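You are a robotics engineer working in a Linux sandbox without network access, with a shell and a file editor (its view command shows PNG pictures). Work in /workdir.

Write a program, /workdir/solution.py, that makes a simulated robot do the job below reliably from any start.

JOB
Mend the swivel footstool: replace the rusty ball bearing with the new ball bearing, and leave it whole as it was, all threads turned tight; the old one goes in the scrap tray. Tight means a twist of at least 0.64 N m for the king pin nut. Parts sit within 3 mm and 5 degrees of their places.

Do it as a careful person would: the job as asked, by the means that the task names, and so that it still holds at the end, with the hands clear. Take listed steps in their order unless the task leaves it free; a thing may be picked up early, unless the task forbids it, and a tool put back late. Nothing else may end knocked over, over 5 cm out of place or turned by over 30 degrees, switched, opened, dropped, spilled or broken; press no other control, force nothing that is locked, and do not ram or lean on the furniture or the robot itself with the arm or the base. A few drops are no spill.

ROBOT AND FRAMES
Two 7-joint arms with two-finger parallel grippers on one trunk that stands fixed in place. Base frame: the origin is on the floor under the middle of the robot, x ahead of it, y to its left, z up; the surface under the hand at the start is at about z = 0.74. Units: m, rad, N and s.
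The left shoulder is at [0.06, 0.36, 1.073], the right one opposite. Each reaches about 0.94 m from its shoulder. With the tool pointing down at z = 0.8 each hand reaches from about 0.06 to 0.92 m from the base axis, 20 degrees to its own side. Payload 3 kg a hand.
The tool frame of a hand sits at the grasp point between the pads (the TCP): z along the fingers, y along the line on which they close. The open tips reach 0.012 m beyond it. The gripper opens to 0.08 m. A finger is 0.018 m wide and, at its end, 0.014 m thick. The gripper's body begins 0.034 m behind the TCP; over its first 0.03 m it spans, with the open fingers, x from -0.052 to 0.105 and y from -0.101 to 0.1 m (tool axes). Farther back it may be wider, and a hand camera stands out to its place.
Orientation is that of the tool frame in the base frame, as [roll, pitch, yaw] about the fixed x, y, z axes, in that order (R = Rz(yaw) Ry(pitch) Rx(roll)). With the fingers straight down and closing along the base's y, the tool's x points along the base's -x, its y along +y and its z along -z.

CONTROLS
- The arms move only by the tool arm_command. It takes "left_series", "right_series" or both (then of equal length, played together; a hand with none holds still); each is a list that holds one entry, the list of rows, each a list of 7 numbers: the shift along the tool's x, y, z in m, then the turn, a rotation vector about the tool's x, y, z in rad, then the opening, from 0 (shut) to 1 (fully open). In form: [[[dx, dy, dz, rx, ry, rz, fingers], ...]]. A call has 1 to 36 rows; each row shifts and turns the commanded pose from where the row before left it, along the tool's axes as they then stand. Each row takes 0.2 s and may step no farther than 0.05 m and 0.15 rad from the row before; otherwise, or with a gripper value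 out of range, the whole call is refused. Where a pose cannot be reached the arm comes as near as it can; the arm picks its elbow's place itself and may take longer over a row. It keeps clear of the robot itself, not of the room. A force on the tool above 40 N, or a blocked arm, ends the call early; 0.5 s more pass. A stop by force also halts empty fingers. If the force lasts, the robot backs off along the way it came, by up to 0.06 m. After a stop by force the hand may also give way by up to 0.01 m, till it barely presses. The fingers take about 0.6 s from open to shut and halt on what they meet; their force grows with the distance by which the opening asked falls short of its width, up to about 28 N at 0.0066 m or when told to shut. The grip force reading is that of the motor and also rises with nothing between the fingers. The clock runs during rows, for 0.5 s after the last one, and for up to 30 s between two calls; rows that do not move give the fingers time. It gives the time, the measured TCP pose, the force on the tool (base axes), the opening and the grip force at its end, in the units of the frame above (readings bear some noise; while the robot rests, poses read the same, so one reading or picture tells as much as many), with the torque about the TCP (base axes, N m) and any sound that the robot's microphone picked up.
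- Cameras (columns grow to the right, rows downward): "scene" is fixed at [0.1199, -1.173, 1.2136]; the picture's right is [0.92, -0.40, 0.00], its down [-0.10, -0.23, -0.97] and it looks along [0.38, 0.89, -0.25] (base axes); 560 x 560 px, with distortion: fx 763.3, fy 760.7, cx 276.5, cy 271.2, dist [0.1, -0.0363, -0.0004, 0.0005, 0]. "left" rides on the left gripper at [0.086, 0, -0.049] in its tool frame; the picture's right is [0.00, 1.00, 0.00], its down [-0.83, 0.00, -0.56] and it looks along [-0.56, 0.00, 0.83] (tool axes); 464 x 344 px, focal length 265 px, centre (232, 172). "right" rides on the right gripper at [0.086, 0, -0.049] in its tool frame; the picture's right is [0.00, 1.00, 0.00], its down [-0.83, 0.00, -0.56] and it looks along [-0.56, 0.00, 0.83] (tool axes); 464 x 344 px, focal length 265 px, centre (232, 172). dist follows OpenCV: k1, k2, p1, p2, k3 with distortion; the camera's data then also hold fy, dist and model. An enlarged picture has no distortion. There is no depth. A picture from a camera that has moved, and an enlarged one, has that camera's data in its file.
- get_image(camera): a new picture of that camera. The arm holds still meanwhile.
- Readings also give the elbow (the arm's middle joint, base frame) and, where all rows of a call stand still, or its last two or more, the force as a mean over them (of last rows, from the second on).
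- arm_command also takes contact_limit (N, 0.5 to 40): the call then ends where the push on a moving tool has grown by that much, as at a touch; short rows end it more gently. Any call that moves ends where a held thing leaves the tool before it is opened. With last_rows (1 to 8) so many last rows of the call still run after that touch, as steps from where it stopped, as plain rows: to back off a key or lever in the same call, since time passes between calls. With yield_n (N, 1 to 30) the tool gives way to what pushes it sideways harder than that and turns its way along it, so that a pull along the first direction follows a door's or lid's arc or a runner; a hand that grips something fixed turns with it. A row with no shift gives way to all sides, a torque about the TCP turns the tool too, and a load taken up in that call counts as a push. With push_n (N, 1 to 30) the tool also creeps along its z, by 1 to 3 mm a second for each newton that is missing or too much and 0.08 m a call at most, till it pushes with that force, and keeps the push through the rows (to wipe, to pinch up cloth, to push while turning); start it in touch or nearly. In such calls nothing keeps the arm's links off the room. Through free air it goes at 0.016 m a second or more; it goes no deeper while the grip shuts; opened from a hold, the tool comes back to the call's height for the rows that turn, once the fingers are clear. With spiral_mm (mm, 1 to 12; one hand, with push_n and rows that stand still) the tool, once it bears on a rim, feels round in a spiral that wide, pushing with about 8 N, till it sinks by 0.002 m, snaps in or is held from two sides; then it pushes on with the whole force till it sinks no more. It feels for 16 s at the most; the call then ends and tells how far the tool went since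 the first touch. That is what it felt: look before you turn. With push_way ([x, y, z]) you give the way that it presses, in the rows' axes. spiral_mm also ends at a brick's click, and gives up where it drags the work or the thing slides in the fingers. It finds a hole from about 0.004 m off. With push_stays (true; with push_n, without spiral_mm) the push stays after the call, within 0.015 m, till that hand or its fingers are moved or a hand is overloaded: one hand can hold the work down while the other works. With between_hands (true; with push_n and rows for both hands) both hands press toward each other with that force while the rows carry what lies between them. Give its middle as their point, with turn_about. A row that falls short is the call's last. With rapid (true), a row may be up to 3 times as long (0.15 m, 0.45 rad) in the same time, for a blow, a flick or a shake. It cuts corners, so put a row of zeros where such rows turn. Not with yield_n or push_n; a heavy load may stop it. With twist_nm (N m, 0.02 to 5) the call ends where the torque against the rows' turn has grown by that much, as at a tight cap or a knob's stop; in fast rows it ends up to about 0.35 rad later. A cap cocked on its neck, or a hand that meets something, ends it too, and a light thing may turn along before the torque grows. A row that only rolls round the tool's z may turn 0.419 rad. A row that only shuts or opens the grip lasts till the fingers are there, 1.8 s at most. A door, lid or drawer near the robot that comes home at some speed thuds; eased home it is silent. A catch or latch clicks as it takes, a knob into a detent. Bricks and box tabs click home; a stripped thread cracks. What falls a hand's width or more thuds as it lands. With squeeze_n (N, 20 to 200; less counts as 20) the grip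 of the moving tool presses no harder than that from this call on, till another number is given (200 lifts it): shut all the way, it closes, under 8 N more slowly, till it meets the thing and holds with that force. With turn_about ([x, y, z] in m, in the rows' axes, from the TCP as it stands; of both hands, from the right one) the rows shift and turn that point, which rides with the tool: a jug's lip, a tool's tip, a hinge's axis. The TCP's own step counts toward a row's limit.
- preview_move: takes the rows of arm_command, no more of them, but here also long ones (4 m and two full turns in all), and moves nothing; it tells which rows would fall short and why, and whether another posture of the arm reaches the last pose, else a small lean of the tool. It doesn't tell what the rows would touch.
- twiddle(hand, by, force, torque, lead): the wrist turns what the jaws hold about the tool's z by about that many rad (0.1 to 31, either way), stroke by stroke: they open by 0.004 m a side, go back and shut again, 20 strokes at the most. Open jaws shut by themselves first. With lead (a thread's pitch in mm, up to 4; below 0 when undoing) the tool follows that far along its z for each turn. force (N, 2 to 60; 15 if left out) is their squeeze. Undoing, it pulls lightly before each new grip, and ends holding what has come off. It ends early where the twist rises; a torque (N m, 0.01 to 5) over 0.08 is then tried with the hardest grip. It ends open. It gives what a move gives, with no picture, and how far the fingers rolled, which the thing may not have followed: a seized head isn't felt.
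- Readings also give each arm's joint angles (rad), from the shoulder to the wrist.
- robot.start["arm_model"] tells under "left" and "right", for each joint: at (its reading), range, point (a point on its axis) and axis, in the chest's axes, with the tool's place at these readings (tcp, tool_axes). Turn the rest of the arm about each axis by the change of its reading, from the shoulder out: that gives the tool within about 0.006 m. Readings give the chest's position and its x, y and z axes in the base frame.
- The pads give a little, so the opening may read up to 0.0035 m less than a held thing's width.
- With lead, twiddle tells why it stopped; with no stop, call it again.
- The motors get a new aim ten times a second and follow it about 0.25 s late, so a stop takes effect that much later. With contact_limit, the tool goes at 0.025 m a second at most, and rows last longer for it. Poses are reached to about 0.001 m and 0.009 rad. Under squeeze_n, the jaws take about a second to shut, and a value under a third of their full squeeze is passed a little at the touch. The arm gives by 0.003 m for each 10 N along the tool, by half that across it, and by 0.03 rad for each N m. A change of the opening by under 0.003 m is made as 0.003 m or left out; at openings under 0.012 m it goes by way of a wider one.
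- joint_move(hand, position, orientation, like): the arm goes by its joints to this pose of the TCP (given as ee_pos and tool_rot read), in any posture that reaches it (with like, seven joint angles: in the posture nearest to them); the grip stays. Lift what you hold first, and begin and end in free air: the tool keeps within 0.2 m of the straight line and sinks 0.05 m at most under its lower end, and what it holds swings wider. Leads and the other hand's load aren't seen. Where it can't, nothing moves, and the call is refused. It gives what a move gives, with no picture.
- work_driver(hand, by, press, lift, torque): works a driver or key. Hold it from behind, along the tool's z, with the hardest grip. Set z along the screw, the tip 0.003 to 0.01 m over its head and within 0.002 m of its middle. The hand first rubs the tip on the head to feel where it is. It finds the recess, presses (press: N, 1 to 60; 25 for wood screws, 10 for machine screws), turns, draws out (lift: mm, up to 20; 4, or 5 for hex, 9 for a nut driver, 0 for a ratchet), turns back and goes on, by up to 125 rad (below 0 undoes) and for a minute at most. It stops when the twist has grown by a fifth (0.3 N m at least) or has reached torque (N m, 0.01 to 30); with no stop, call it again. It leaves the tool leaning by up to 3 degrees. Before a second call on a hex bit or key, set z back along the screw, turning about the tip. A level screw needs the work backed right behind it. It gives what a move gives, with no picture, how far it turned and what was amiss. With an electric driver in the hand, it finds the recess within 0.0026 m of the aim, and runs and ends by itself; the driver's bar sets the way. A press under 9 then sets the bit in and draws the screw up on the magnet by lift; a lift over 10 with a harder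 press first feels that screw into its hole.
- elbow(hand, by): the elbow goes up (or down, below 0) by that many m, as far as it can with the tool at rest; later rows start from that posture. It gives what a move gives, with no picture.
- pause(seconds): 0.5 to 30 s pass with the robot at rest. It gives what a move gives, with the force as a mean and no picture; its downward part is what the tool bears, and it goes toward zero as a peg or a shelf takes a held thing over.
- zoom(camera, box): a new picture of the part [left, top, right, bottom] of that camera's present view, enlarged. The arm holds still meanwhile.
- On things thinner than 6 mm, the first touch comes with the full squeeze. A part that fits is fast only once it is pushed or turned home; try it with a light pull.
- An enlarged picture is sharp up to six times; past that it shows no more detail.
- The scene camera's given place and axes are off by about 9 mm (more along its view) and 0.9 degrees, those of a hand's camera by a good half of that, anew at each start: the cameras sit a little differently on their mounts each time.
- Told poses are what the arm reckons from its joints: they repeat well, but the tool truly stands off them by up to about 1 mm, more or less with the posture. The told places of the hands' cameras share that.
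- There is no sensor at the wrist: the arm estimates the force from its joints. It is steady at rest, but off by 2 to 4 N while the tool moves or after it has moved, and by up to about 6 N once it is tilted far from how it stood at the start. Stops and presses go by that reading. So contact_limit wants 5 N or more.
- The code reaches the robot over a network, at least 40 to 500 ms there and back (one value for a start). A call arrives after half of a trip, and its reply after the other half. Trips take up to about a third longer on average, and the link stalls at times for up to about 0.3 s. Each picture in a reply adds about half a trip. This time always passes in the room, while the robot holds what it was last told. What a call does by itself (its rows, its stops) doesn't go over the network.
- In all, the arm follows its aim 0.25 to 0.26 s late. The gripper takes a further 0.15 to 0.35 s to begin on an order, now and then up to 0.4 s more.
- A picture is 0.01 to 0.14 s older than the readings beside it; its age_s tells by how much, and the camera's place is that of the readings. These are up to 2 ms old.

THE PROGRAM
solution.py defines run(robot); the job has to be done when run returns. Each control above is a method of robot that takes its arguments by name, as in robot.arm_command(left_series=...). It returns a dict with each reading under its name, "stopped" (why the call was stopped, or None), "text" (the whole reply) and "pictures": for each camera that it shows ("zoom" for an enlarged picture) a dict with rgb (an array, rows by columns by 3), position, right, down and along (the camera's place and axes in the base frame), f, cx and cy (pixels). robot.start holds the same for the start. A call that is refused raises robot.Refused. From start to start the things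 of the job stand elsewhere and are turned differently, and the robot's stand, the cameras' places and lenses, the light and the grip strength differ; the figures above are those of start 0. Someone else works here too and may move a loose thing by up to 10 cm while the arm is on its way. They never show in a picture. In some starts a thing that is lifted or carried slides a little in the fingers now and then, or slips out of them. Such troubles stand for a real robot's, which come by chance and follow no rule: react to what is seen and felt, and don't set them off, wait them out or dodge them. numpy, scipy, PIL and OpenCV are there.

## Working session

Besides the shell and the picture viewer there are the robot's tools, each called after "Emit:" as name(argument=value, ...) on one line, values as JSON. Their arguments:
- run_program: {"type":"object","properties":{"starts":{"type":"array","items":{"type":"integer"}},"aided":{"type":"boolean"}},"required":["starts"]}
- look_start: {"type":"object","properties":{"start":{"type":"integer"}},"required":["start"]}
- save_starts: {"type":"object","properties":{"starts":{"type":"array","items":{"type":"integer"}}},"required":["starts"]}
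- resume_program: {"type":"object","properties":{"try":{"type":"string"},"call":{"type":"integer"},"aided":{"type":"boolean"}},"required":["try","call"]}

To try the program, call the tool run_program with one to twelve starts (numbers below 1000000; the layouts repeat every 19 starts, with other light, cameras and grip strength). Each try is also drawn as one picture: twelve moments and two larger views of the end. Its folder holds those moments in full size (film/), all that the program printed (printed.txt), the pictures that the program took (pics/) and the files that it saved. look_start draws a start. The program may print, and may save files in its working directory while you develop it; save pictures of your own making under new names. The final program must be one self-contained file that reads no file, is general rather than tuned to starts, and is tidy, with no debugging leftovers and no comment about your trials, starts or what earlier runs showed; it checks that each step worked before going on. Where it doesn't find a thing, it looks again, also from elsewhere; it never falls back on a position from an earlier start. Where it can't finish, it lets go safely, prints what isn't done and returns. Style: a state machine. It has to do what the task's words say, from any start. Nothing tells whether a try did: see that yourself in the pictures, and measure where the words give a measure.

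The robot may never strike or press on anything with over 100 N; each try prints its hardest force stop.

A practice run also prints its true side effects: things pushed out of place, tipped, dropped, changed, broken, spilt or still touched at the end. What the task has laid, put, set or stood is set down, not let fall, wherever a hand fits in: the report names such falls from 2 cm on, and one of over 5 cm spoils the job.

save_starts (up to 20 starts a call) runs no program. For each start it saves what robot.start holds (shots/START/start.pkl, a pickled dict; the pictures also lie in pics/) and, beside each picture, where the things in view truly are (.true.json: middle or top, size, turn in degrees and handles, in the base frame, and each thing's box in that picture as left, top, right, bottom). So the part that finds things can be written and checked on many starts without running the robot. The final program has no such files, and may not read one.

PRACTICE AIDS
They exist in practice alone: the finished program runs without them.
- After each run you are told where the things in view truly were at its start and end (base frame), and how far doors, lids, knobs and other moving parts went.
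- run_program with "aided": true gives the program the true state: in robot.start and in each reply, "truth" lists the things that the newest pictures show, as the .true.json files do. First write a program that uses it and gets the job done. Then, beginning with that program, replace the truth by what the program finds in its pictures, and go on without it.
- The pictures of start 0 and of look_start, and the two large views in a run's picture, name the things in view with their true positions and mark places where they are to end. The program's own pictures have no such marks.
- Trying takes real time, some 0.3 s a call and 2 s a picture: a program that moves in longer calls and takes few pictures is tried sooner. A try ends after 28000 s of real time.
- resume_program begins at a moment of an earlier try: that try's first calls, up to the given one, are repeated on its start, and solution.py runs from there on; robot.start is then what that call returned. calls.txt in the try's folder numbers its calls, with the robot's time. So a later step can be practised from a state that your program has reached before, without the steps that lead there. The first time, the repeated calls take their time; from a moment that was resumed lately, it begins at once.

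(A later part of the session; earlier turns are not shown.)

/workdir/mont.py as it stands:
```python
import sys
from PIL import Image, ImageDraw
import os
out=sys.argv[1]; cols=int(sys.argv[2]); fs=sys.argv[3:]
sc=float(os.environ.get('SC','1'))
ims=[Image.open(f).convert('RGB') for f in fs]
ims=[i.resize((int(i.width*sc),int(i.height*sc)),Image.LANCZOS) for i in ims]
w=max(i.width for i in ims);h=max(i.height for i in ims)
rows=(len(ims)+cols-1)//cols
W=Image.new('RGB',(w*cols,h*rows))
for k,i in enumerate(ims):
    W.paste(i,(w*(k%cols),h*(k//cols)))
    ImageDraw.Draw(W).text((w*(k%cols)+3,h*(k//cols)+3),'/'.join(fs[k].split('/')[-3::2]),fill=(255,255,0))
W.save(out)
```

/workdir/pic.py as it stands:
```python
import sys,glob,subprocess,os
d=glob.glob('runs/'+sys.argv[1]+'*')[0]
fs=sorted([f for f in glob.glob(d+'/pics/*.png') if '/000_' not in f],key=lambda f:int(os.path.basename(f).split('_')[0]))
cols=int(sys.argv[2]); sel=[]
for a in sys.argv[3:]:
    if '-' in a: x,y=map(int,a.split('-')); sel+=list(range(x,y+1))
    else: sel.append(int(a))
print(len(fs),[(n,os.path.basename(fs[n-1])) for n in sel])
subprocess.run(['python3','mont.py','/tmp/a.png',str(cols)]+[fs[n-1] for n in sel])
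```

View /tmp/a.png

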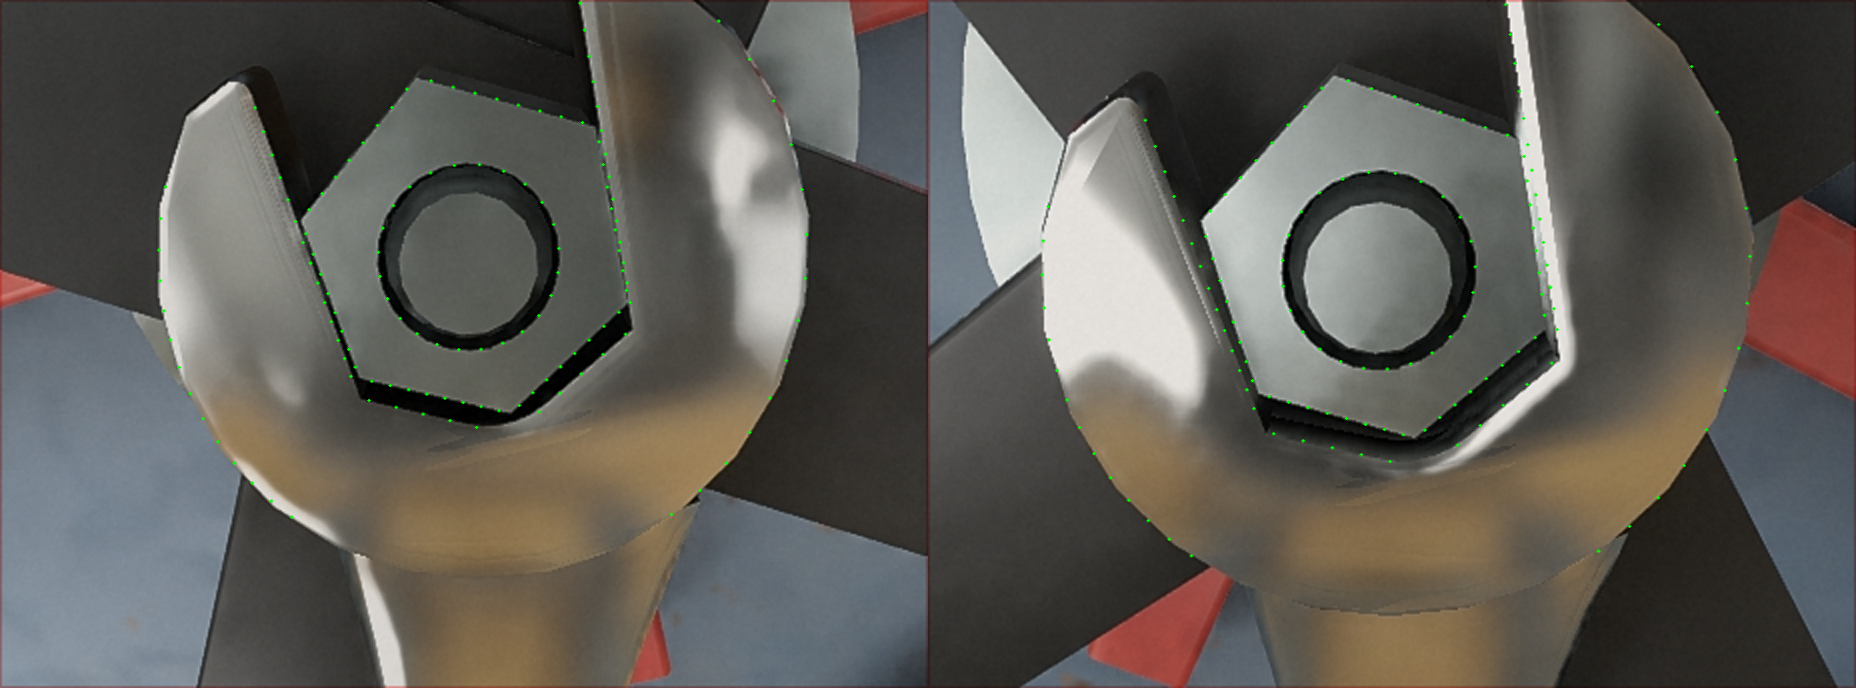

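```bash
cd /workdir && awk '$1+0>930 && $1+0<1060' runs/032_start26/log.txt | cut -c1-250 | head -50; awk '$2+0>950 && $2+0<1020' runs/032_start26/calls.txt | tr '\n' ';'; ls runs/032_start26/film; cat runs/032_start26/printed.txt | head
```

```text
 932.6 p88 sight left ring (582.1 172.8 867.5|-19.6° t0.1) q0.88 off [ 0.1 -0.7  0.1] TRUE(584 172 862 91.0° tilt 0)
 932.6 p88 tint ring 0.05 -0.11
 932.6 p88 STATE stack_pin call 398 real 1471 rss 128
 937.4 p89 sight left cross (370.1 19.2 748.3|-92.8° t0.1) q0.95 off [ 0.  -0.3  0. ] TRUE(372 18 744 -93.0° tilt 0)
 943.7 p89 lowered True -1.1
 947.1 p89 closed on cross 0.0515 44.7 (0.4 1.0 -5.0|-45.0° t0.1) [-0.8  0.5  0.6]
 955.1 p89 left STOP stopped in row 10 (left hand): the held thing left the tool; the commanded pose is now the measured one (581.7 172.6 949.6|0.1° t0.4) [-0.5  0.9 -2.1]
 955.1 p89 SETBACK the cross slipped out of the fingers
 955.1 p89 STATE recover call 408 real 1499 rss 128
 959.9 p90 sight left cross (572.0 172.6 874.8|70.5° t0.4) q0.28 off [-10.3  -0.7  -0.5] TRUE(526 -13 744 18.0° tilt 180)
 965.4 p92 sight left cross (523.7 -13.1 747.9|18.0° t0.1) q0.92 off [ 0.9 -0.6 -0.1] TRUE(526 -13 744 18.0° tilt 180)
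 965.4 p92 STATE stack_pin call 416 real 1511 rss 128
 972.9 p93 sight left cross (524.2 -12.1 748.7|18.1° t0.2) q0.90 off [0.5 1.  0.7] TRUE(526 -13 744 18.0° tilt 180)
 979.6 p93 lowered True -1.4
 983.4 p93 closed on cross 0.0515 44.8 (-0.5 0.3 -4.5|-45.4° t0.3) [ 0.5  2.3 -0.7]
 985.9 p93 left STOP stopped in row 8 (left hand): the held thing left the tool; the commanded pose is now the measured one (524.4 -12.2 779.0|63.3° t0.6) [-0.6  0.1 -0.9]
 985.9 p93 SETBACK the cross slipped out of the fingers
 985.9 p93 STATE recover call 424 real 1530 rss 128
 997.1 p93 left STOP stopped in row 10 (left hand): the arm was blocked; the commanded pose is now the measured one (403.4 319.1 1054.4|16.1° t0.4) [-0.1  1.7 -0.6]
 997.1 p93 SETBACK the left arm was stopped: stopped in row 10 (left hand): the arm was blocked; the commanded pose is now the measured one
 997.1 p93 STATE recover call 428 real 1541 rss 128
1001.3 p93 left STOP stopped in row 3 (left hand): the arm was blocked (forearm on something outside); the commanded pose is now the measured one (394.6 343.2 1058.5|12.8° t0.6) [-0.1 -0.5 -0.2]
1001.3 p93 SETBACK the left arm was stopped: stopped in row 3 (left hand): the arm was blocked (forearm on something outside); the commanded pose is now the measured one
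1001.3 p93 STATE recover call 430 real 1545 rss 128
1002.8 p93 left STOP stopped in row 3 (left hand): the arm was blocked; the commanded pose is now the measured one (384.6 374.0 1057.7|8.7° t0.9) [-0.2  0.3 -0.7]
1002.8 p93 SETBACK the left arm was stopped: stopped in row 3 (left hand): the arm was blocked; the commanded pose is now the measured one
1002.8 p93 STATE recover call 431 real 1547 rss 128
1005.0 p93 left STOP stopped in row 2 (left hand): the arm was blocked; the commanded pose is now the measured one (382.4 379.6 1058.0|8.3° t0.9) [-1.1  1.1 -0.1]
1005.0 p93 SETBACK the left arm was stopped: stopped in row 2 (left hand): the arm was blocked; the commanded pose is now the measured one
1005.0 p93 STATE recover call 432 real 1549 rss 128
1010.1 p95 sight right cross (524.5 -11.5 747.5|18.3° t0.6) q0.91 off [ 1.2  0.5 -0.5] TRUE(525 -12 744 18.0° tilt 180)
1010.1 p95 STATE stack_pin call 436 real 1557 rss 128
1023.6 p96 sight left cross (523.9 -10.8 748.7|18.1° t0.2) q0.92 off [-0.6  0.7  0.7] TRUE(525 -12 744 18.0° tilt 180)
1030.1 p96 lowered True -1.7
1033.5 p96 closed on cross 0.0515 44.9 (0.5 0.8 -4.6|-45.0° t0.4) [-1.1  0.8  0. ]
1041.2 p97 grip cross (-0.8 0.1 -5.2|-44.8° t0.8) q0.81 slide [-1.3 -0.7 -0.6] 0.0° w 0.0515 TRUE(582 172 939 -45.0° tilt 180)
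1041.2 p98 sight left king pin (582.4 173.4 884.3|0.7° t0.0) q0.82 off [0.1 0.1 0. ] TRUE(584 172 812 -19.0° tilt 0)
1051.1 p98 inserted True [ 0.4 -0.4 -0.4] [-1.  -0.2 -0.9]
1056.3 p99 sight left cross (581.8 173.0 875.4|-45.2° t0.3) q0.91 off [-1.   0.   0.5] TRUE(584 172 871 -45.0° tilt 180)
1056.3 p99 STATE stack_pin call 459 real 1608 rss 128
1056.3 p99 STATE start_nut call 459 real 1608 rss 128
407 952.0 s arm_command;408 955.1 s arm_command;409 956.8 s arm_command;410 958.5 s arm_command;411 959.9 s arm_command;412 960.4 s zoom;413 963.4 s arm_command;414 965.4 s arm_command;415 965.9 s get_image;416 967.0 s zoom;417 971.3 s arm_command;418 972.9 s arm_command;419 973.4 s zoom;420 975.3 s arm_command;421 979.6 s arm_command;422 980.9 s arm_command;423 983.4 s arm_command;424 985.9 s arm_command;425 988.1 s arm_command;426 990.0 s arm_command;427 992.6 s arm_command;428 997.1 s arm_command;429 998.6 s arm_command;430 1001.3 s arm_command;431 1002.8 s arm_command;432 1005.0 s arm_command;433 1006.6 s arm_command;434 1010.1 s arm_command;435 1010.6 s get_image;436 1011.8 s zoom;437 1013.5 s arm_command;438 1016.9 s arm_command;439 1018.3 s arm_command;00_0s.png
01_38s.png
02_75s.png
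03_133s.png
04_191s.png
05_267s.png
06_370s.png
07_682s.png
08_892s.png
09_1100s.png
10_1326s.png
11_1514s.png
The footstool is mended.
```

View /workdir/runs/032_start26/film.png

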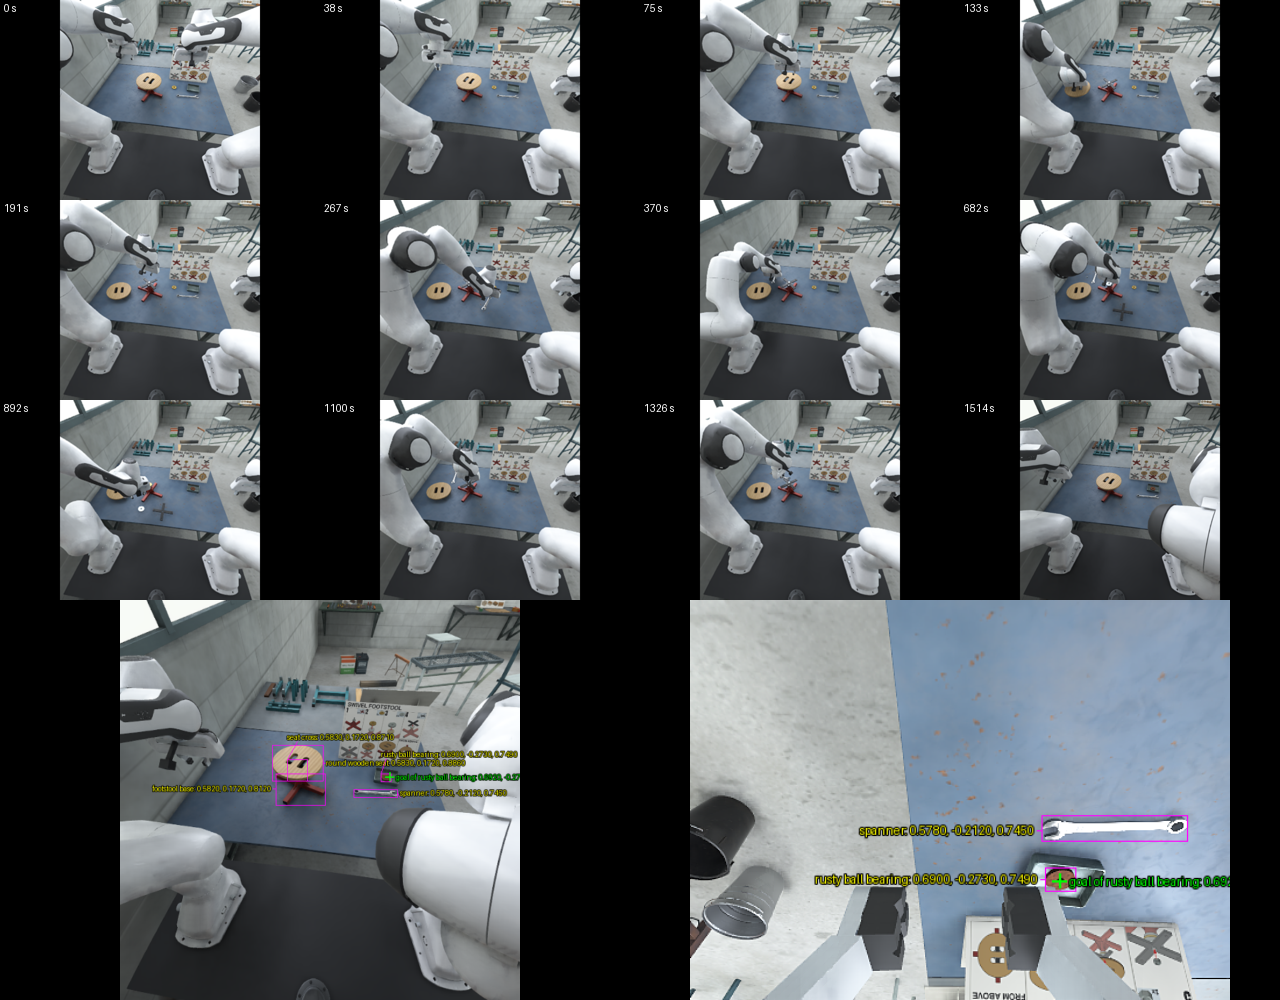

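```bash
cd /workdir && awk '$1+0>160 && $1+0<325' runs/032_start27/log.txt | cut -c1-220 | head -60; python3 pic.py 032_start27 4 45-59
```

```text
 168.7 p44 grip spanner (-62.6 -4.3 9.4|-179.8° t15.8) q1.00 slide [ 2.9 -2.  -1.2] 15.9° w 0.0182 TRUE(398 -11 775 47.0° tilt 16)
 172.8 p44 set down spanner True 1.2 (459.5 53.6 746.4|45.7° t0.0)
 176.7 p45 sight right spanner (459.0 52.5 746.0|46.2° t0.2) q0.86 off [-0.  -1.2 -0.4] TRUE(397 -14 745 46.0° tilt 1)
 190.9 p46 sight left spanner (458.5 53.7 746.7|46.1° t0.1) q0.89 off [-0.5  1.2  0.7] TRUE(397 -14 745 46.0° tilt 1)
 195.6 p46 lowered True -2.4
 198.1 p46 closed on spanner 0.0182 23.7 (-65.5 -2.5 -5.5|-179.8° t0.2) [-0.8  1.  -1. ]
 200.3 p46 STATE loosen_nut call 144 real 355 rss 129
 200.3 p46 strokes [(14, -15, 45), (8, 45, 16)]
 208.2 p47 grip spanner (-68.6 -3.2 -4.7|179.9° t1.3) q0.98 slide [-3.3 -1.   2.1] -1.1° w 0.0181 TRUE(663 277 913 -148.0° tilt 2)
 208.2 p48 sight left nut (586.8 230.1 883.6|17.1° t0.3) q0.98 off [ 0.4 -0.1 -0.4] TRUE(589 230 880 -43.0° tilt 0)
 208.2 p48 strokes [(14, -14, 45), (8, 46, 16)]
 209.7 p49 grip spanner (-65.8 -3.0 10.7|179.7° t14.7) q0.98 slide [ 1.5  0.1 -3.6] 15.9° w 0.0182 TRUE(682 297 887 -148.0° tilt 15)
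 219.0 p49 weave 11.3 [-2.3  3.5 -1.9]
 220.9 p49 jaw in 0.6 [-2.5  1.4 -3.5]
 220.9 p50 grip spanner (-61.6 -3.0 20.7|179.6° t25.6) q0.97 slide [ 0.9 -0.2 -2.3] 11.0° w 0.0182 TRUE(666 279 875 -149.0° tilt 9)
 220.9 p51 sight left nut (587.2 230.3 884.1|17.5° t0.3) q0.82 off [0.5 0.2 0.6] TRUE(589 230 880 -43.0° tilt 0)
 220.9 p51 jaw offset [1.18 0.66 9.35] turn -0.7
 225.0 p51 SETBACK the jaw did not go onto the nut
 225.0 p51 STATE recover call 161 real 404 rss 129
 225.0 p51 STATE loosen_nut call 161 real 404 rss 129
 225.0 p51 STATE loosen_nut call 161 real 404 rss 129
 225.0 p51 strokes [(14, -14, 45), (8, 46, 16)]
 225.9 p52 grip spanner (-61.5 -3.1 20.9|179.6° t25.8) q0.98 slide [ 1.  -0.1 -2.4] 11.2° w 0.0182 TRUE(665 279 905 -149.0° tilt 9)
 231.7 p53 grip spanner (-58.4 -2.7 25.1|179.8° t31.2) q0.97 slide [ 0.8  0.4 -1.4] 5.4° w 0.0182 TRUE(807 471 782 -171.0° tilt 5)
 235.7 p53 set down spanner True -0.2 (714.7 457.6 746.4|-171.6° t0.0)
 239.6 p54 sight left spanner (718.7 459.0 744.5|-171.4° t0.4) q0.96 off [ 3.7  1.6 -1.9] TRUE(807 472 745 -171.0° tilt 1)
 239.6 p54 SETBACK the spanner sits badly in the fingers
 239.6 p54 STATE recover call 173 real 436 rss 129
 242.7 p54 STATE loosen_nut call 175 real 440 rss 129
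 246.2 p55 sight left cross (585.7 229.8 874.9|-41.2° t0.5) q0.88 off [-1.6 -0.6 -0.1] TRUE(588 229 871 -41.0° tilt 0)
 249.9 p56 sight left spanner (714.3 457.0 744.6|-171.3° t0.6) q0.83 off [-4.4 -2.   0.1] TRUE(807 472 745 -171.0° tilt 1)
 254.7 p56 lowered True -0.3
 257.2 p56 closed on spanner 0.0182 24.5 (-66.1 -2.6 -7.6|-180.0° t0.0) [-1.7  0.7 -0.3]
 259.3 p56 STATE loosen_nut call 186 real 460 rss 129
 259.3 p56 strokes [(14, -14, 45), (8, 46, 16)]
 264.8 p57 grip spanner (-55.0 -6.0 11.6|179.7° t26.8) q0.53 slide [  7.5  -3.8 -11.4] 26.8° w 0.0184 TRUE(662 277 898 -148.0° tilt 29)
 270.3 p58 grip spanner (-45.9 -1.0 20.7|179.5° t43.1) q0.94 slide [ 3.6  4.9 -5.9] 16.4° w 0.0184 TRUE(806 471 780 -171.0° tilt 15)
 275.9 p58 set down spanner True 5.1 (721.6 455.7 746.4|-171.6° t0.0)
 279.9 p59 sight left spanner (714.1 454.5 744.5|-171.2° t0.4) q0.96 off [-7.4 -0.6 -1.9] TRUE(802 468 745 -171.0° tilt 1)
 279.9 p59 SETBACK the spanner sits badly in the fingers
 279.9 p59 STATE recover call 202 real 492 rss 129
 283.2 p59 STATE loosen_nut call 204 real 495 rss 129
 286.9 p60 sight left cross (585.8 229.6 875.1|-41.3° t0.4) q0.88 off [-1.4 -0.7  0.1] TRUE(588 229 871 -41.0° tilt 0)
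 290.5 p61 sight left spanner (709.1 452.4 745.4|-171.1° t0.3) q0.81 off [-5.  -2.1  0.9] TRUE(802 468 745 -171.0° tilt 1)
 298.1 p61 lowered True -1.2
 300.8 p61 closed on spanner 0.0184 23.5 (-66.0 -2.2 -6.8|179.7° t0.1) [-0.8 -0.1  0.6]
 302.9 p61 STATE loosen_nut call 218 real 519 rss 129
 302.9 p61 strokes [(14, -15, 45), (8, 45, 16)]
 308.1 p62 grip spanner (-66.9 -2.8 -40.6|-179.9° t21.5) q0.39 slide [ -8.   -0.2 -10.2] -21.4° w 0.0184 TRUE(663 277 895 -148.0° tilt 32)
 313.6 p63 grip spanner (-62.2 -3.0 10.6|179.5° t16.3) q0.99 slide [ 3.1 -1.  -1.5] 16.4° w 0.0184 TRUE(802 472 775 -171.0° tilt 16)
 318.4 p63 set down spanner True 0.6 (710.1 457.8 746.4|-171.5° t0.0)
 322.4 p64 sight left spanner (709.1 458.5 746.2|-171.4° t0.1) q0.92 off [-1.1  0.7 -0.2] TRUE(803 473 745 -171.0° tilt 1)
 322.4 p64 SETBACK the spanner sits badly in the fingers
 322.4 p64 STATE recover call 232 real 552 rss 129
109 [(45, '159_zoom.png'), (46, '165_zoom.png'), (47, '175_zoom.png'), (48, '176_zoom.png'), (49, '178_zoom.png'), (50, '186_zoom.png'), (51, '187_zoom.png'), (52, '192_zoom.png'), (53, '196_zoom.png'), (54, '203_zoom.png'), (55, '208_zoom.png'), (56, '212_zoom.png'), (57, '222_zoom.png'), (58, '226_zoom.png'), (59, '235_zoom.png')]
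```

View /tmp/a.png

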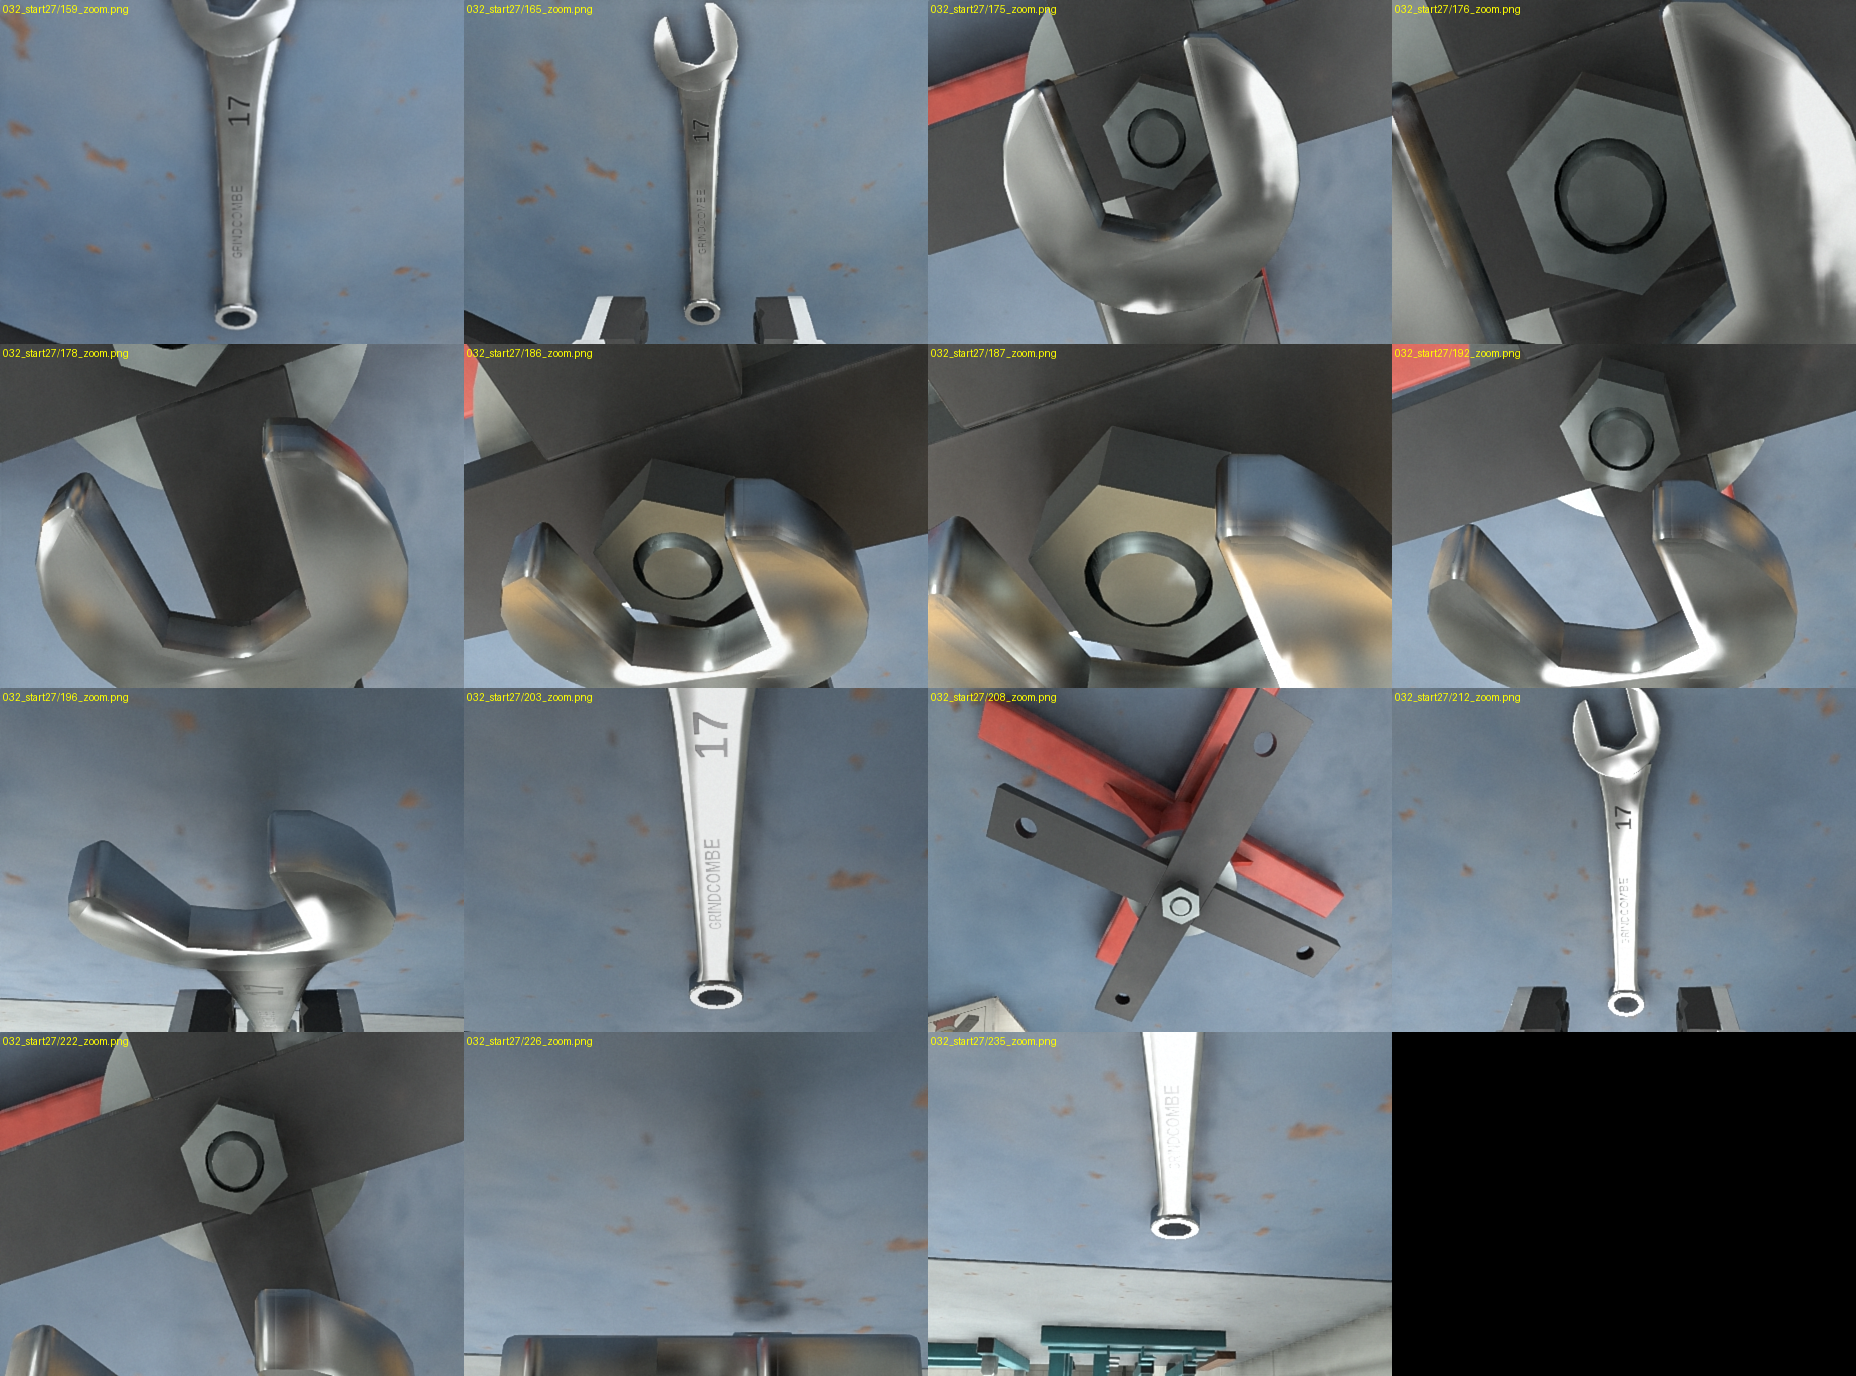

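```bash
cd /workdir && echo 25; awk '$1+0>150 && $1+0<400' runs/032_start25/log.txt | grep -vE 'STATE|tint' | cut -c1-200 | head -90; echo 34;  awk '$1+0>1200 && $1+0<1300' runs/032_start34/log.txt | grep -vE 'STATE|tint' | cut -c1-200
```

```text
25
 152.6 p43 lowered True -0.3
 155.2 p43 closed on spanner 0.0181 33.3 (-66.7 -1.9 -7.4|-180.0° t0.2) [ 0.9  1.4 -0.6]
 160.7 p43 right STOP stopped in row 5 (right hand): the held thing left the tool; the commanded pose is now the measured one (416.0 0.2 935.2|132.4° t0.4) [ 0.6  0.4 -0.6]
 160.7 p43 SETBACK the spanner slipped out of the fingers
 170.4 p45 sight left spanner (480.2 -66.2 748.0|-56.6° t0.7) q0.97 off [-0.3  0.5  1.6] TRUE(428 12 745 -56.0° tilt 1)
 175.0 p46 sight left cross (578.3 329.5 876.1|-36.7° t0.1) q0.88 off [-0.1 -0.6  0.4] TRUE(578 332 871 -37.0° tilt 0)
 183.3 p47 sight left spanner (479.8 -66.1 747.9|-56.2° t0.2) q0.80 off [-0.4  0.1  1.5] TRUE(428 12 745 -56.0° tilt 1)
 188.6 p47 lowered True -2.6
 191.1 p47 closed on spanner 0.0182 32.5 (-66.4 -3.7 -5.2|179.9° t0.1) [ 1.5 -0.5 -1.4]
 193.4 p47 strokes [(14, -20, 45), (13, 40, 27)]
 204.1 p48 grip spanner (-64.0 -5.0 7.4|-180.0° t12.3) q0.98 slide [ 1.9 -1.1 -1.7] 12.3° w 0.0181 TRUE(656 380 906 -149.0° tilt 11)
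 210.0 p49 grip spanner (-63.1 -4.9 12.1|-179.9° t17.5) q0.98 slide [-0.   0.2 -1.1] 5.2° w 0.0182 TRUE(803 468 778 -83.0° tilt 6)
 214.1 p49 set down spanner True 2.5 (816.8 376.9 746.4|-83.9° t0.0)
 218.4 p50 sight left spanner (814.8 374.9 746.6|-83.8° t0.3) q0.91 off [-2.  -1.5  0.2] TRUE(804 468 745 -83.0° tilt 1)
 218.4 p50 SETBACK the spanner sits badly in the fingers
 228.3 p51 sight left cross (578.1 329.6 875.8|-36.7° t0.1) q0.88 off [-0.2 -0.4  0.1] TRUE(578 332 871 -37.0° tilt 0)
 233.1 p52 sight left spanner (815.1 374.5 747.6|-84.0° t0.2) q0.82 off [ 0.3 -0.3  0.9] TRUE(804 468 745 -83.0° tilt 1)
 238.3 p52 lowered True -2.5
 241.0 p52 closed on spanner 0.0182 32.9 (-66.7 -3.5 -5.7|180.0° t0.2) [ 1.8  2.  -1.3]
 243.2 p52 strokes [(14, -20, 45), (13, 40, 27)]
 248.7 p53 grip spanner (-64.4 -5.0 2.6|-179.9° t7.3) q0.96 slide [ 2.5 -1.4 -0.1] 7.2° w 0.0181 TRUE(659 380 910 -149.0° tilt 6)
 248.7 p54 sight left nut (578.3 329.9 884.0|16.2° t0.0) q0.81 off [-0.  -0.1 -0.7] TRUE(579 332 880 -44.0° tilt 0)
 248.7 p54 strokes [(14, -19, 45), (13, 41, 27)]
 250.2 p55 grip spanner (-64.4 -5.0 2.8|-179.7° t7.3) q0.95 slide [-0.   0.2  0.3] -0.0° w 0.0181 TRUE(672 397 896 -149.0° tilt 1)
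 260.1 p55 weave 10.0 [ 1.3 -0.2 -2. ]
 262.8 p55 jaw in 1.8 [ 8.5  2.4 -3.4]
 262.8 p56 grip spanner (-64.2 -5.3 4.1|-179.7° t8.2) q0.98 slide [ 0.2 -0.2  0.4] 0.9° w 0.0182 TRUE(657 381 880 -149.0° tilt 1)
 262.8 p57 sight left nut (578.0 330.2 884.5|16.3° t0.2) q1.00 off [-0.3  0.3  0.5] TRUE(578 332 880 -44.0° tilt 0)
 262.8 p57 jaw offset [1.79 0.43 0.25] turn 0.1
 271.7 p57 steady True (530.4 266.7 889.9|53.1° t38.3) (530.2 266.1 890.8|53.1° t38.0) 0.5906489213387771
 274.3 p57 press [-1.4 -3.1 27.9] [ 1.2   3.34 32.  ] (529.8 266.7 887.8|53.0° t39.0) (530.2 266.4 872.9|53.1° t38.3)
 275.4 p57 press [ 1.5  1.4 30.6] [ 1.2   3.34 32.  ] (529.8 266.6 887.7|53.1° t39.3) (528.8 264.6 870.5|53.1° t38.3)
 276.4 p57 press [ 3.   1.1 32.1] [ 1.2   3.34 32.  ] (529.7 266.7 887.7|53.1° t39.4) (528.6 264.2 869.7|53.1° t38.3)
 284.7 p57 twists [0.   0.39 1.16 0.8  1.08 1.25 1.14 1.08] to 24.1° right [ 2.4  6.3 29.8] widths [0.  0.3 0.8 1.5 2.  2.7 3. ]
 285.8 p57 eased 0.0182 [ 1.5  2.2 -2.6] [-0.36  0.03 -0.08]
 285.8 p58 grip spanner (-63.3 -4.4 4.0|179.7° t8.2) q0.96 slide [ 1.2 -0.1  0.2] 0.9° w 0.0182 TRUE(637 403 882 -138.0° tilt 0)
 285.8 p59 sight left nut (575.2 330.5 884.9|25.2° t0.1) q0.17 off [-2.9  0.3  0.4] TRUE(568 340 880 -35.0° tilt 0)
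 285.8 p60 sight left nut (567.8 338.1 884.6|25.1° t0.7) q0.89 off [-10.2   7.9   0.1] TRUE(568 340 880 -35.0° tilt 0)
 285.8 p60 jaw offset [1.93 0.07 1.07] turn 2.2
 293.9 p60 SETBACK the nut is still tight
 293.9 p60 strokes [(14, -10, 45), (10, 50, 20)]
 300.7 p61 grip spanner (-63.8 -5.0 0.5|-178.9° t5.4) q0.93 slide [ 0.6  0.9 -0.2] -1.9° w 0.0182 TRUE(638 400 914 -140.0° tilt 3)
 300.7 p62 sight left nut (567.8 337.9 884.1|25.0° t0.1) q1.00 off [ 0.  -0.2 -0.5] TRUE(568 340 880 -35.0° tilt 0)
 300.7 p62 strokes [(14, -11, 45), (10, 49, 20)]
 302.3 p63 grip spanner (-63.9 -4.9 0.7|-179.0° t5.8) q0.97 slide [-0.1  0.  -0.3] 0.4° w 0.0182 TRUE(653 418 896 -141.0° tilt 2)
 309.2 p63 weave 10.0 [ 2.6  0.3 -2.3]
 311.9 p63 jaw in 2.2 [ 7.2  6.8 -2.4]
 311.9 p64 grip spanner (-63.8 -5.5 1.6|-179.3° t5.9) q0.98 slide [ 0.1 -1.   0.8] 0.1° w 0.0182 TRUE(639 400 882 -141.0° tilt 1)
 311.9 p65 sight left nut (568.1 338.0 884.3|25.0° t0.2) q1.00 off [0.3 0.1 0.3] TRUE(568 340 880 -35.0° tilt 0)
 311.9 p65 jaw offset [1.76 0.53 0.66] turn -0.3
 322.6 p65 steady True (519.8 274.7 890.2|54.0° t38.2) (520.2 273.9 890.8|54.0° t38.0) 0.5910227576832399
 325.2 p65 press [-1.3 -3.9 27.5] [ 1.36  1.84 32.  ] (519.5 274.2 887.5|54.0° t39.0) (519.8 274.7 873.2|54.0° t38.2)
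 326.4 p65 press [ 1.4  1.2 30. ] [ 1.36  1.84 32.  ] (519.5 274.1 887.4|54.0° t39.3) (518.6 273.1 870.6|54.0° t38.2)
 327.4 p65 press [ 2.8  1.  31.5] [ 1.36  1.84 32.  ] (519.4 274.1 887.4|54.0° t39.4) (518.5 272.9 869.4|54.0° t38.2)
 336.4 p65 twists [0.   0.31 1.18 1.06 1.22 1.24 1.46 1.05 1.32] to 27.5° right [-0.7  3.8 32.8] widths [0.  0.3 0.8 1.4 2.  2.6 2.9 3.6]
 337.8 p65 eased 0.0182 [ 2.  -1.7  1.7] [0.2  0.28 0.02]
 337.8 p66 grip spanner (-62.4 -4.6 1.9|-180.0° t5.7) q0.99 slide [ 1.6 -0.7  1.4] -0.1° w 0.0182 TRUE(613 421 881 -129.0° tilt 0)
 337.8 p67 sight left nut (568.4 338.9 884.9|25.6° t0.1) q0.16 off [0.3 0.9 0.5] TRUE(556 347 880 -25.0° tilt 0)
 337.8 p68 sight left nut (555.9 345.1 884.7|35.2° t0.6) q0.92 off [-12.2   7.1   0.4] TRUE(556 347 880 -25.0° tilt 0)
 337.8 p68 jaw offset [ 2.12 -0.16  0.95] turn 1.8
 345.8 p68 SETBACK the nut is still tight
 345.8 p68 strokes [(14, -61, 45), (14, -1, 45), (6, 59, 11)]
 356.5 p69 grip spanner (-61.8 -4.8 2.7|-179.2° t7.7) q0.95 slide [ 2.  -0.1 -0. ] 1.8° w 0.0184 TRUE(648 329 911 168.0° tilt 2)
 356.5 p70 sight left nut (556.0 345.1 884.2|34.9° t0.1) q0.90 off [ 0.1 -0.  -0.5] TRUE(556 347 880 -25.0° tilt 0)
 356.5 p70 strokes [(14, -61, 45), (14, -1, 45), (6, 59, 11)]
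 357.9 p71 grip spanner (-61.9 -4.9 2.9|-179.2° t7.4) q1.00 slide [-0.  -0.1  0.4] -0.2° w 0.0184 TRUE(672 332 895 169.0° tilt 1)
 364.8 p71 weave 11.0 [ 2.5  0.1 -3.4]
 366.8 p71 jaw in 0.7 [ 4.1  1.  -3.3]
 366.8 p72 grip spanner (-61.4 -4.8 5.1|-179.8° t10.6) q0.98 slide [ 0.2 -0.6 -1.2] 3.2° w 0.0184 TRUE(648 330 878 169.0° tilt 2)
 366.8 p73 sight left nut (556.1 345.1 884.6|34.9° t0.2) q0.94 off [ 0.1 -0.   0.4] TRUE(556 347 880 -25.0° tilt 0)
 366.8 p73 jaw offset [ 0.82 -0.09  1.17] turn -0.7
 373.8 p73 REACH right (508.2 280.9 898.8|55.0° t38.0) (499.6 269.3 909.6|54.9° t37.8) ['row 3 (row 3: the arm would meet the other arm; short by 0.018 m and 0.0 rad)']
 373.8 p73 SHORT right (508.2 280.9 898.8|55.0° t38.0) (499.6 269.3 909.6|54.9° t37.8) [0.305, 0.88, 0.719, 1.632, -1.346, 0.335, 0.887]
 374.8 p73 REACH right (499.6 269.3 919.6|54.9° t37.8) (500.0 269.3 910.6|55.0° t37.9) ['row 2 (row 2: the arm would meet the other arm; short by 0.003 m and 0.0 rad)']
 379.8 p73 SETBACK the right arm fell short of its way
 379.8 p73 strokes [(14, -61, 45), (14, -1, 45), (6, 59, 11)]
 386.8 p74 grip spanner (-59.0 -4.9 13.2|-179.4° t18.9) q0.93 slide [ 1.1 -0.3 -2. ] 11.5° w 0.0184 TRUE(646 331 903 169.0° tilt 11)
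 393.7 p75 grip spanner (-58.9 -4.8 13.4|-179.7° t19.8) q0.90 slide [-0.1 -0.2 -0.7] 0.8° w 0.0184 TRUE(801 473 781 -83.0° tilt 1)
 397.6 p75 set down spanner True 2.7 (816.2 381.9 746.4|-83.3° t0.0)
34
1200.7 p104 closed on spanner 0.018 38.8 (-66.2 -2.3 -5.0|-179.8° t0.1) [ 0.7 -1.6  1.3]
1203.2 p104 strokes [(14, 37, -48)]
1211.9 p105 grip spanner (-66.5 -3.2 -5.3|-179.4° t1.4) q0.98 slide [-0.4 -0.5  1.3] -1.4° w 0.018 TRUE(805 377 913 -97.0° tilt 2)
1211.9 p106 sight left nut (791.9 285.4 884.4|7.2° t0.2) q1.00 off [-0.6  0.5  0.4] TRUE(793 285 880 127.0° tilt 0)
1211.9 p106 strokes [(14, 36, -45)]
1214.8 p107 grip spanner (-66.6 -3.3 -5.5|-179.5° t2.4) q0.98 slide [-0.2 -0.2  0.9] -0.9° w 0.018 TRUE(802 402 896 -99.0° tilt 1)
1223.3 p107 weave 11.1 [ 0.7 -0.7 -1.7]
1225.7 p107 jaw in 0.0 [ 2.4  0.7 -1.7]
1225.7 p108 grip spanner (-66.5 -3.2 -5.4|-179.4° t2.6) q1.00 slide [0.1 0.1 0.3] -0.2° w 0.018 TRUE(805 378 881 -98.0° tilt 0)
1225.7 p109 sight left nut (792.0 285.3 884.8|7.2° t0.2) q1.00 off [ 0.  -0.1  0.4] TRUE(793 285 880 127.0° tilt 0)
1225.7 p109 jaw offset [0.41 0.07 0.2 ] turn 0.5
1236.1 p109 steady False (738.0 227.5 888.5|41.3° t52.4) (737.4 226.9 891.0|40.9° t52.0) 0.6900112166580962
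1244.3 p109 SETBACK the right hand missed the cross
1244.3 p109 strokes [(14, 37, -42)]
1253.2 p110 grip spanner (-66.5 -3.2 -5.1|-179.5° t1.7) q0.95 slide [ 0.2  0.1 -0.7] 0.8° w 0.018 TRUE(804 378 911 -98.0° tilt 0)
1253.2 p111 sight left nut (791.7 285.3 884.4|7.2° t0.1) q1.00 off [-0.3 -0.1 -0.4] TRUE(793 285 880 127.0° tilt 0)
1253.2 p111 strokes [(14, 37, -45)]
1256.1 p112 grip spanner (-66.6 -3.2 -5.2|-179.7° t2.2) q1.00 slide [-0.1 -0.2  0.6] -0.5° w 0.018 TRUE(802 401 896 -98.0° tilt 0)
1266.0 p112 weave 12.0 [ 2.8 -0.3 -2.8]
1270.1 p112 jaw in 0.9 [ 2.2 -1.  -0.4]
1270.1 p113 grip spanner (-66.6 -3.4 -4.7|-179.7° t1.9) q0.95 slide [ 0.  -0.3 -0.1] 0.5° w 0.018 TRUE(805 379 881 -98.0° tilt 1)
1270.1 p114 sight left nut (792.0 285.3 884.7|7.2° t0.2) q1.00 off [0.4 0.  0.3] TRUE(793 285 880 127.0° tilt 0)
1270.1 p114 jaw offset [0.36 0.83 1.34] turn 0.1
1280.9 p114 steady True (737.7 227.5 889.6|40.9° t52.5) (737.4 226.8 891.0|40.9° t52.0) 0.6900357817087245
1283.8 p114 press [ 0.7 -1.6 20.9] [ 5.15  1.83 32.  ] (738.1 227.7 887.4|40.8° t53.7) (736.9 226.6 872.0|40.9° t52.5)
1285.7 p114 press [-0.9 -0.9 29.9] [ 5.15  1.83 32.  ] (737.6 226.8 887.0|40.8° t54.1) (735.6 225.2 865.5|40.9° t52.5)
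1287.3 p114 press [-0.6 -0.4 30.8] [ 5.15  1.83 32.  ] (736.1 225.1 886.7|40.8° t54.2) (734.2 223.8 864.2|40.9° t52.5)
1296.9 p114 twists [0.   0.16 0.57 0.95 1.   1.01 1.22] to 15.5° right [-1.2  1.3 30.9] widths [0.  0.3 0.3 0.3 0.3 0.3]
1298.5 p114 eased 0.0183 [-0.3  0.3  0.1] [-0.15  0.02 -0.04]
1298.5 p115 grip spanner (-66.8 -4.1 -4.9|-179.2° t2.1) q0.94 slide [-0.2 -0.4 -0.1] 0.4° w 0.0183 TRUE(822 374 883 -109.0° tilt 1)
1298.5 p116 sight left nut (791.9 285.2 884.8|57.8° t0.3) q0.94 off [-0.1 -0.1  0.1] TRUE(793 285 880 118.0° tilt 1)
1298.5 p116 jaw offset [ 0.16 -0.42  2.77] turn -1.8
```

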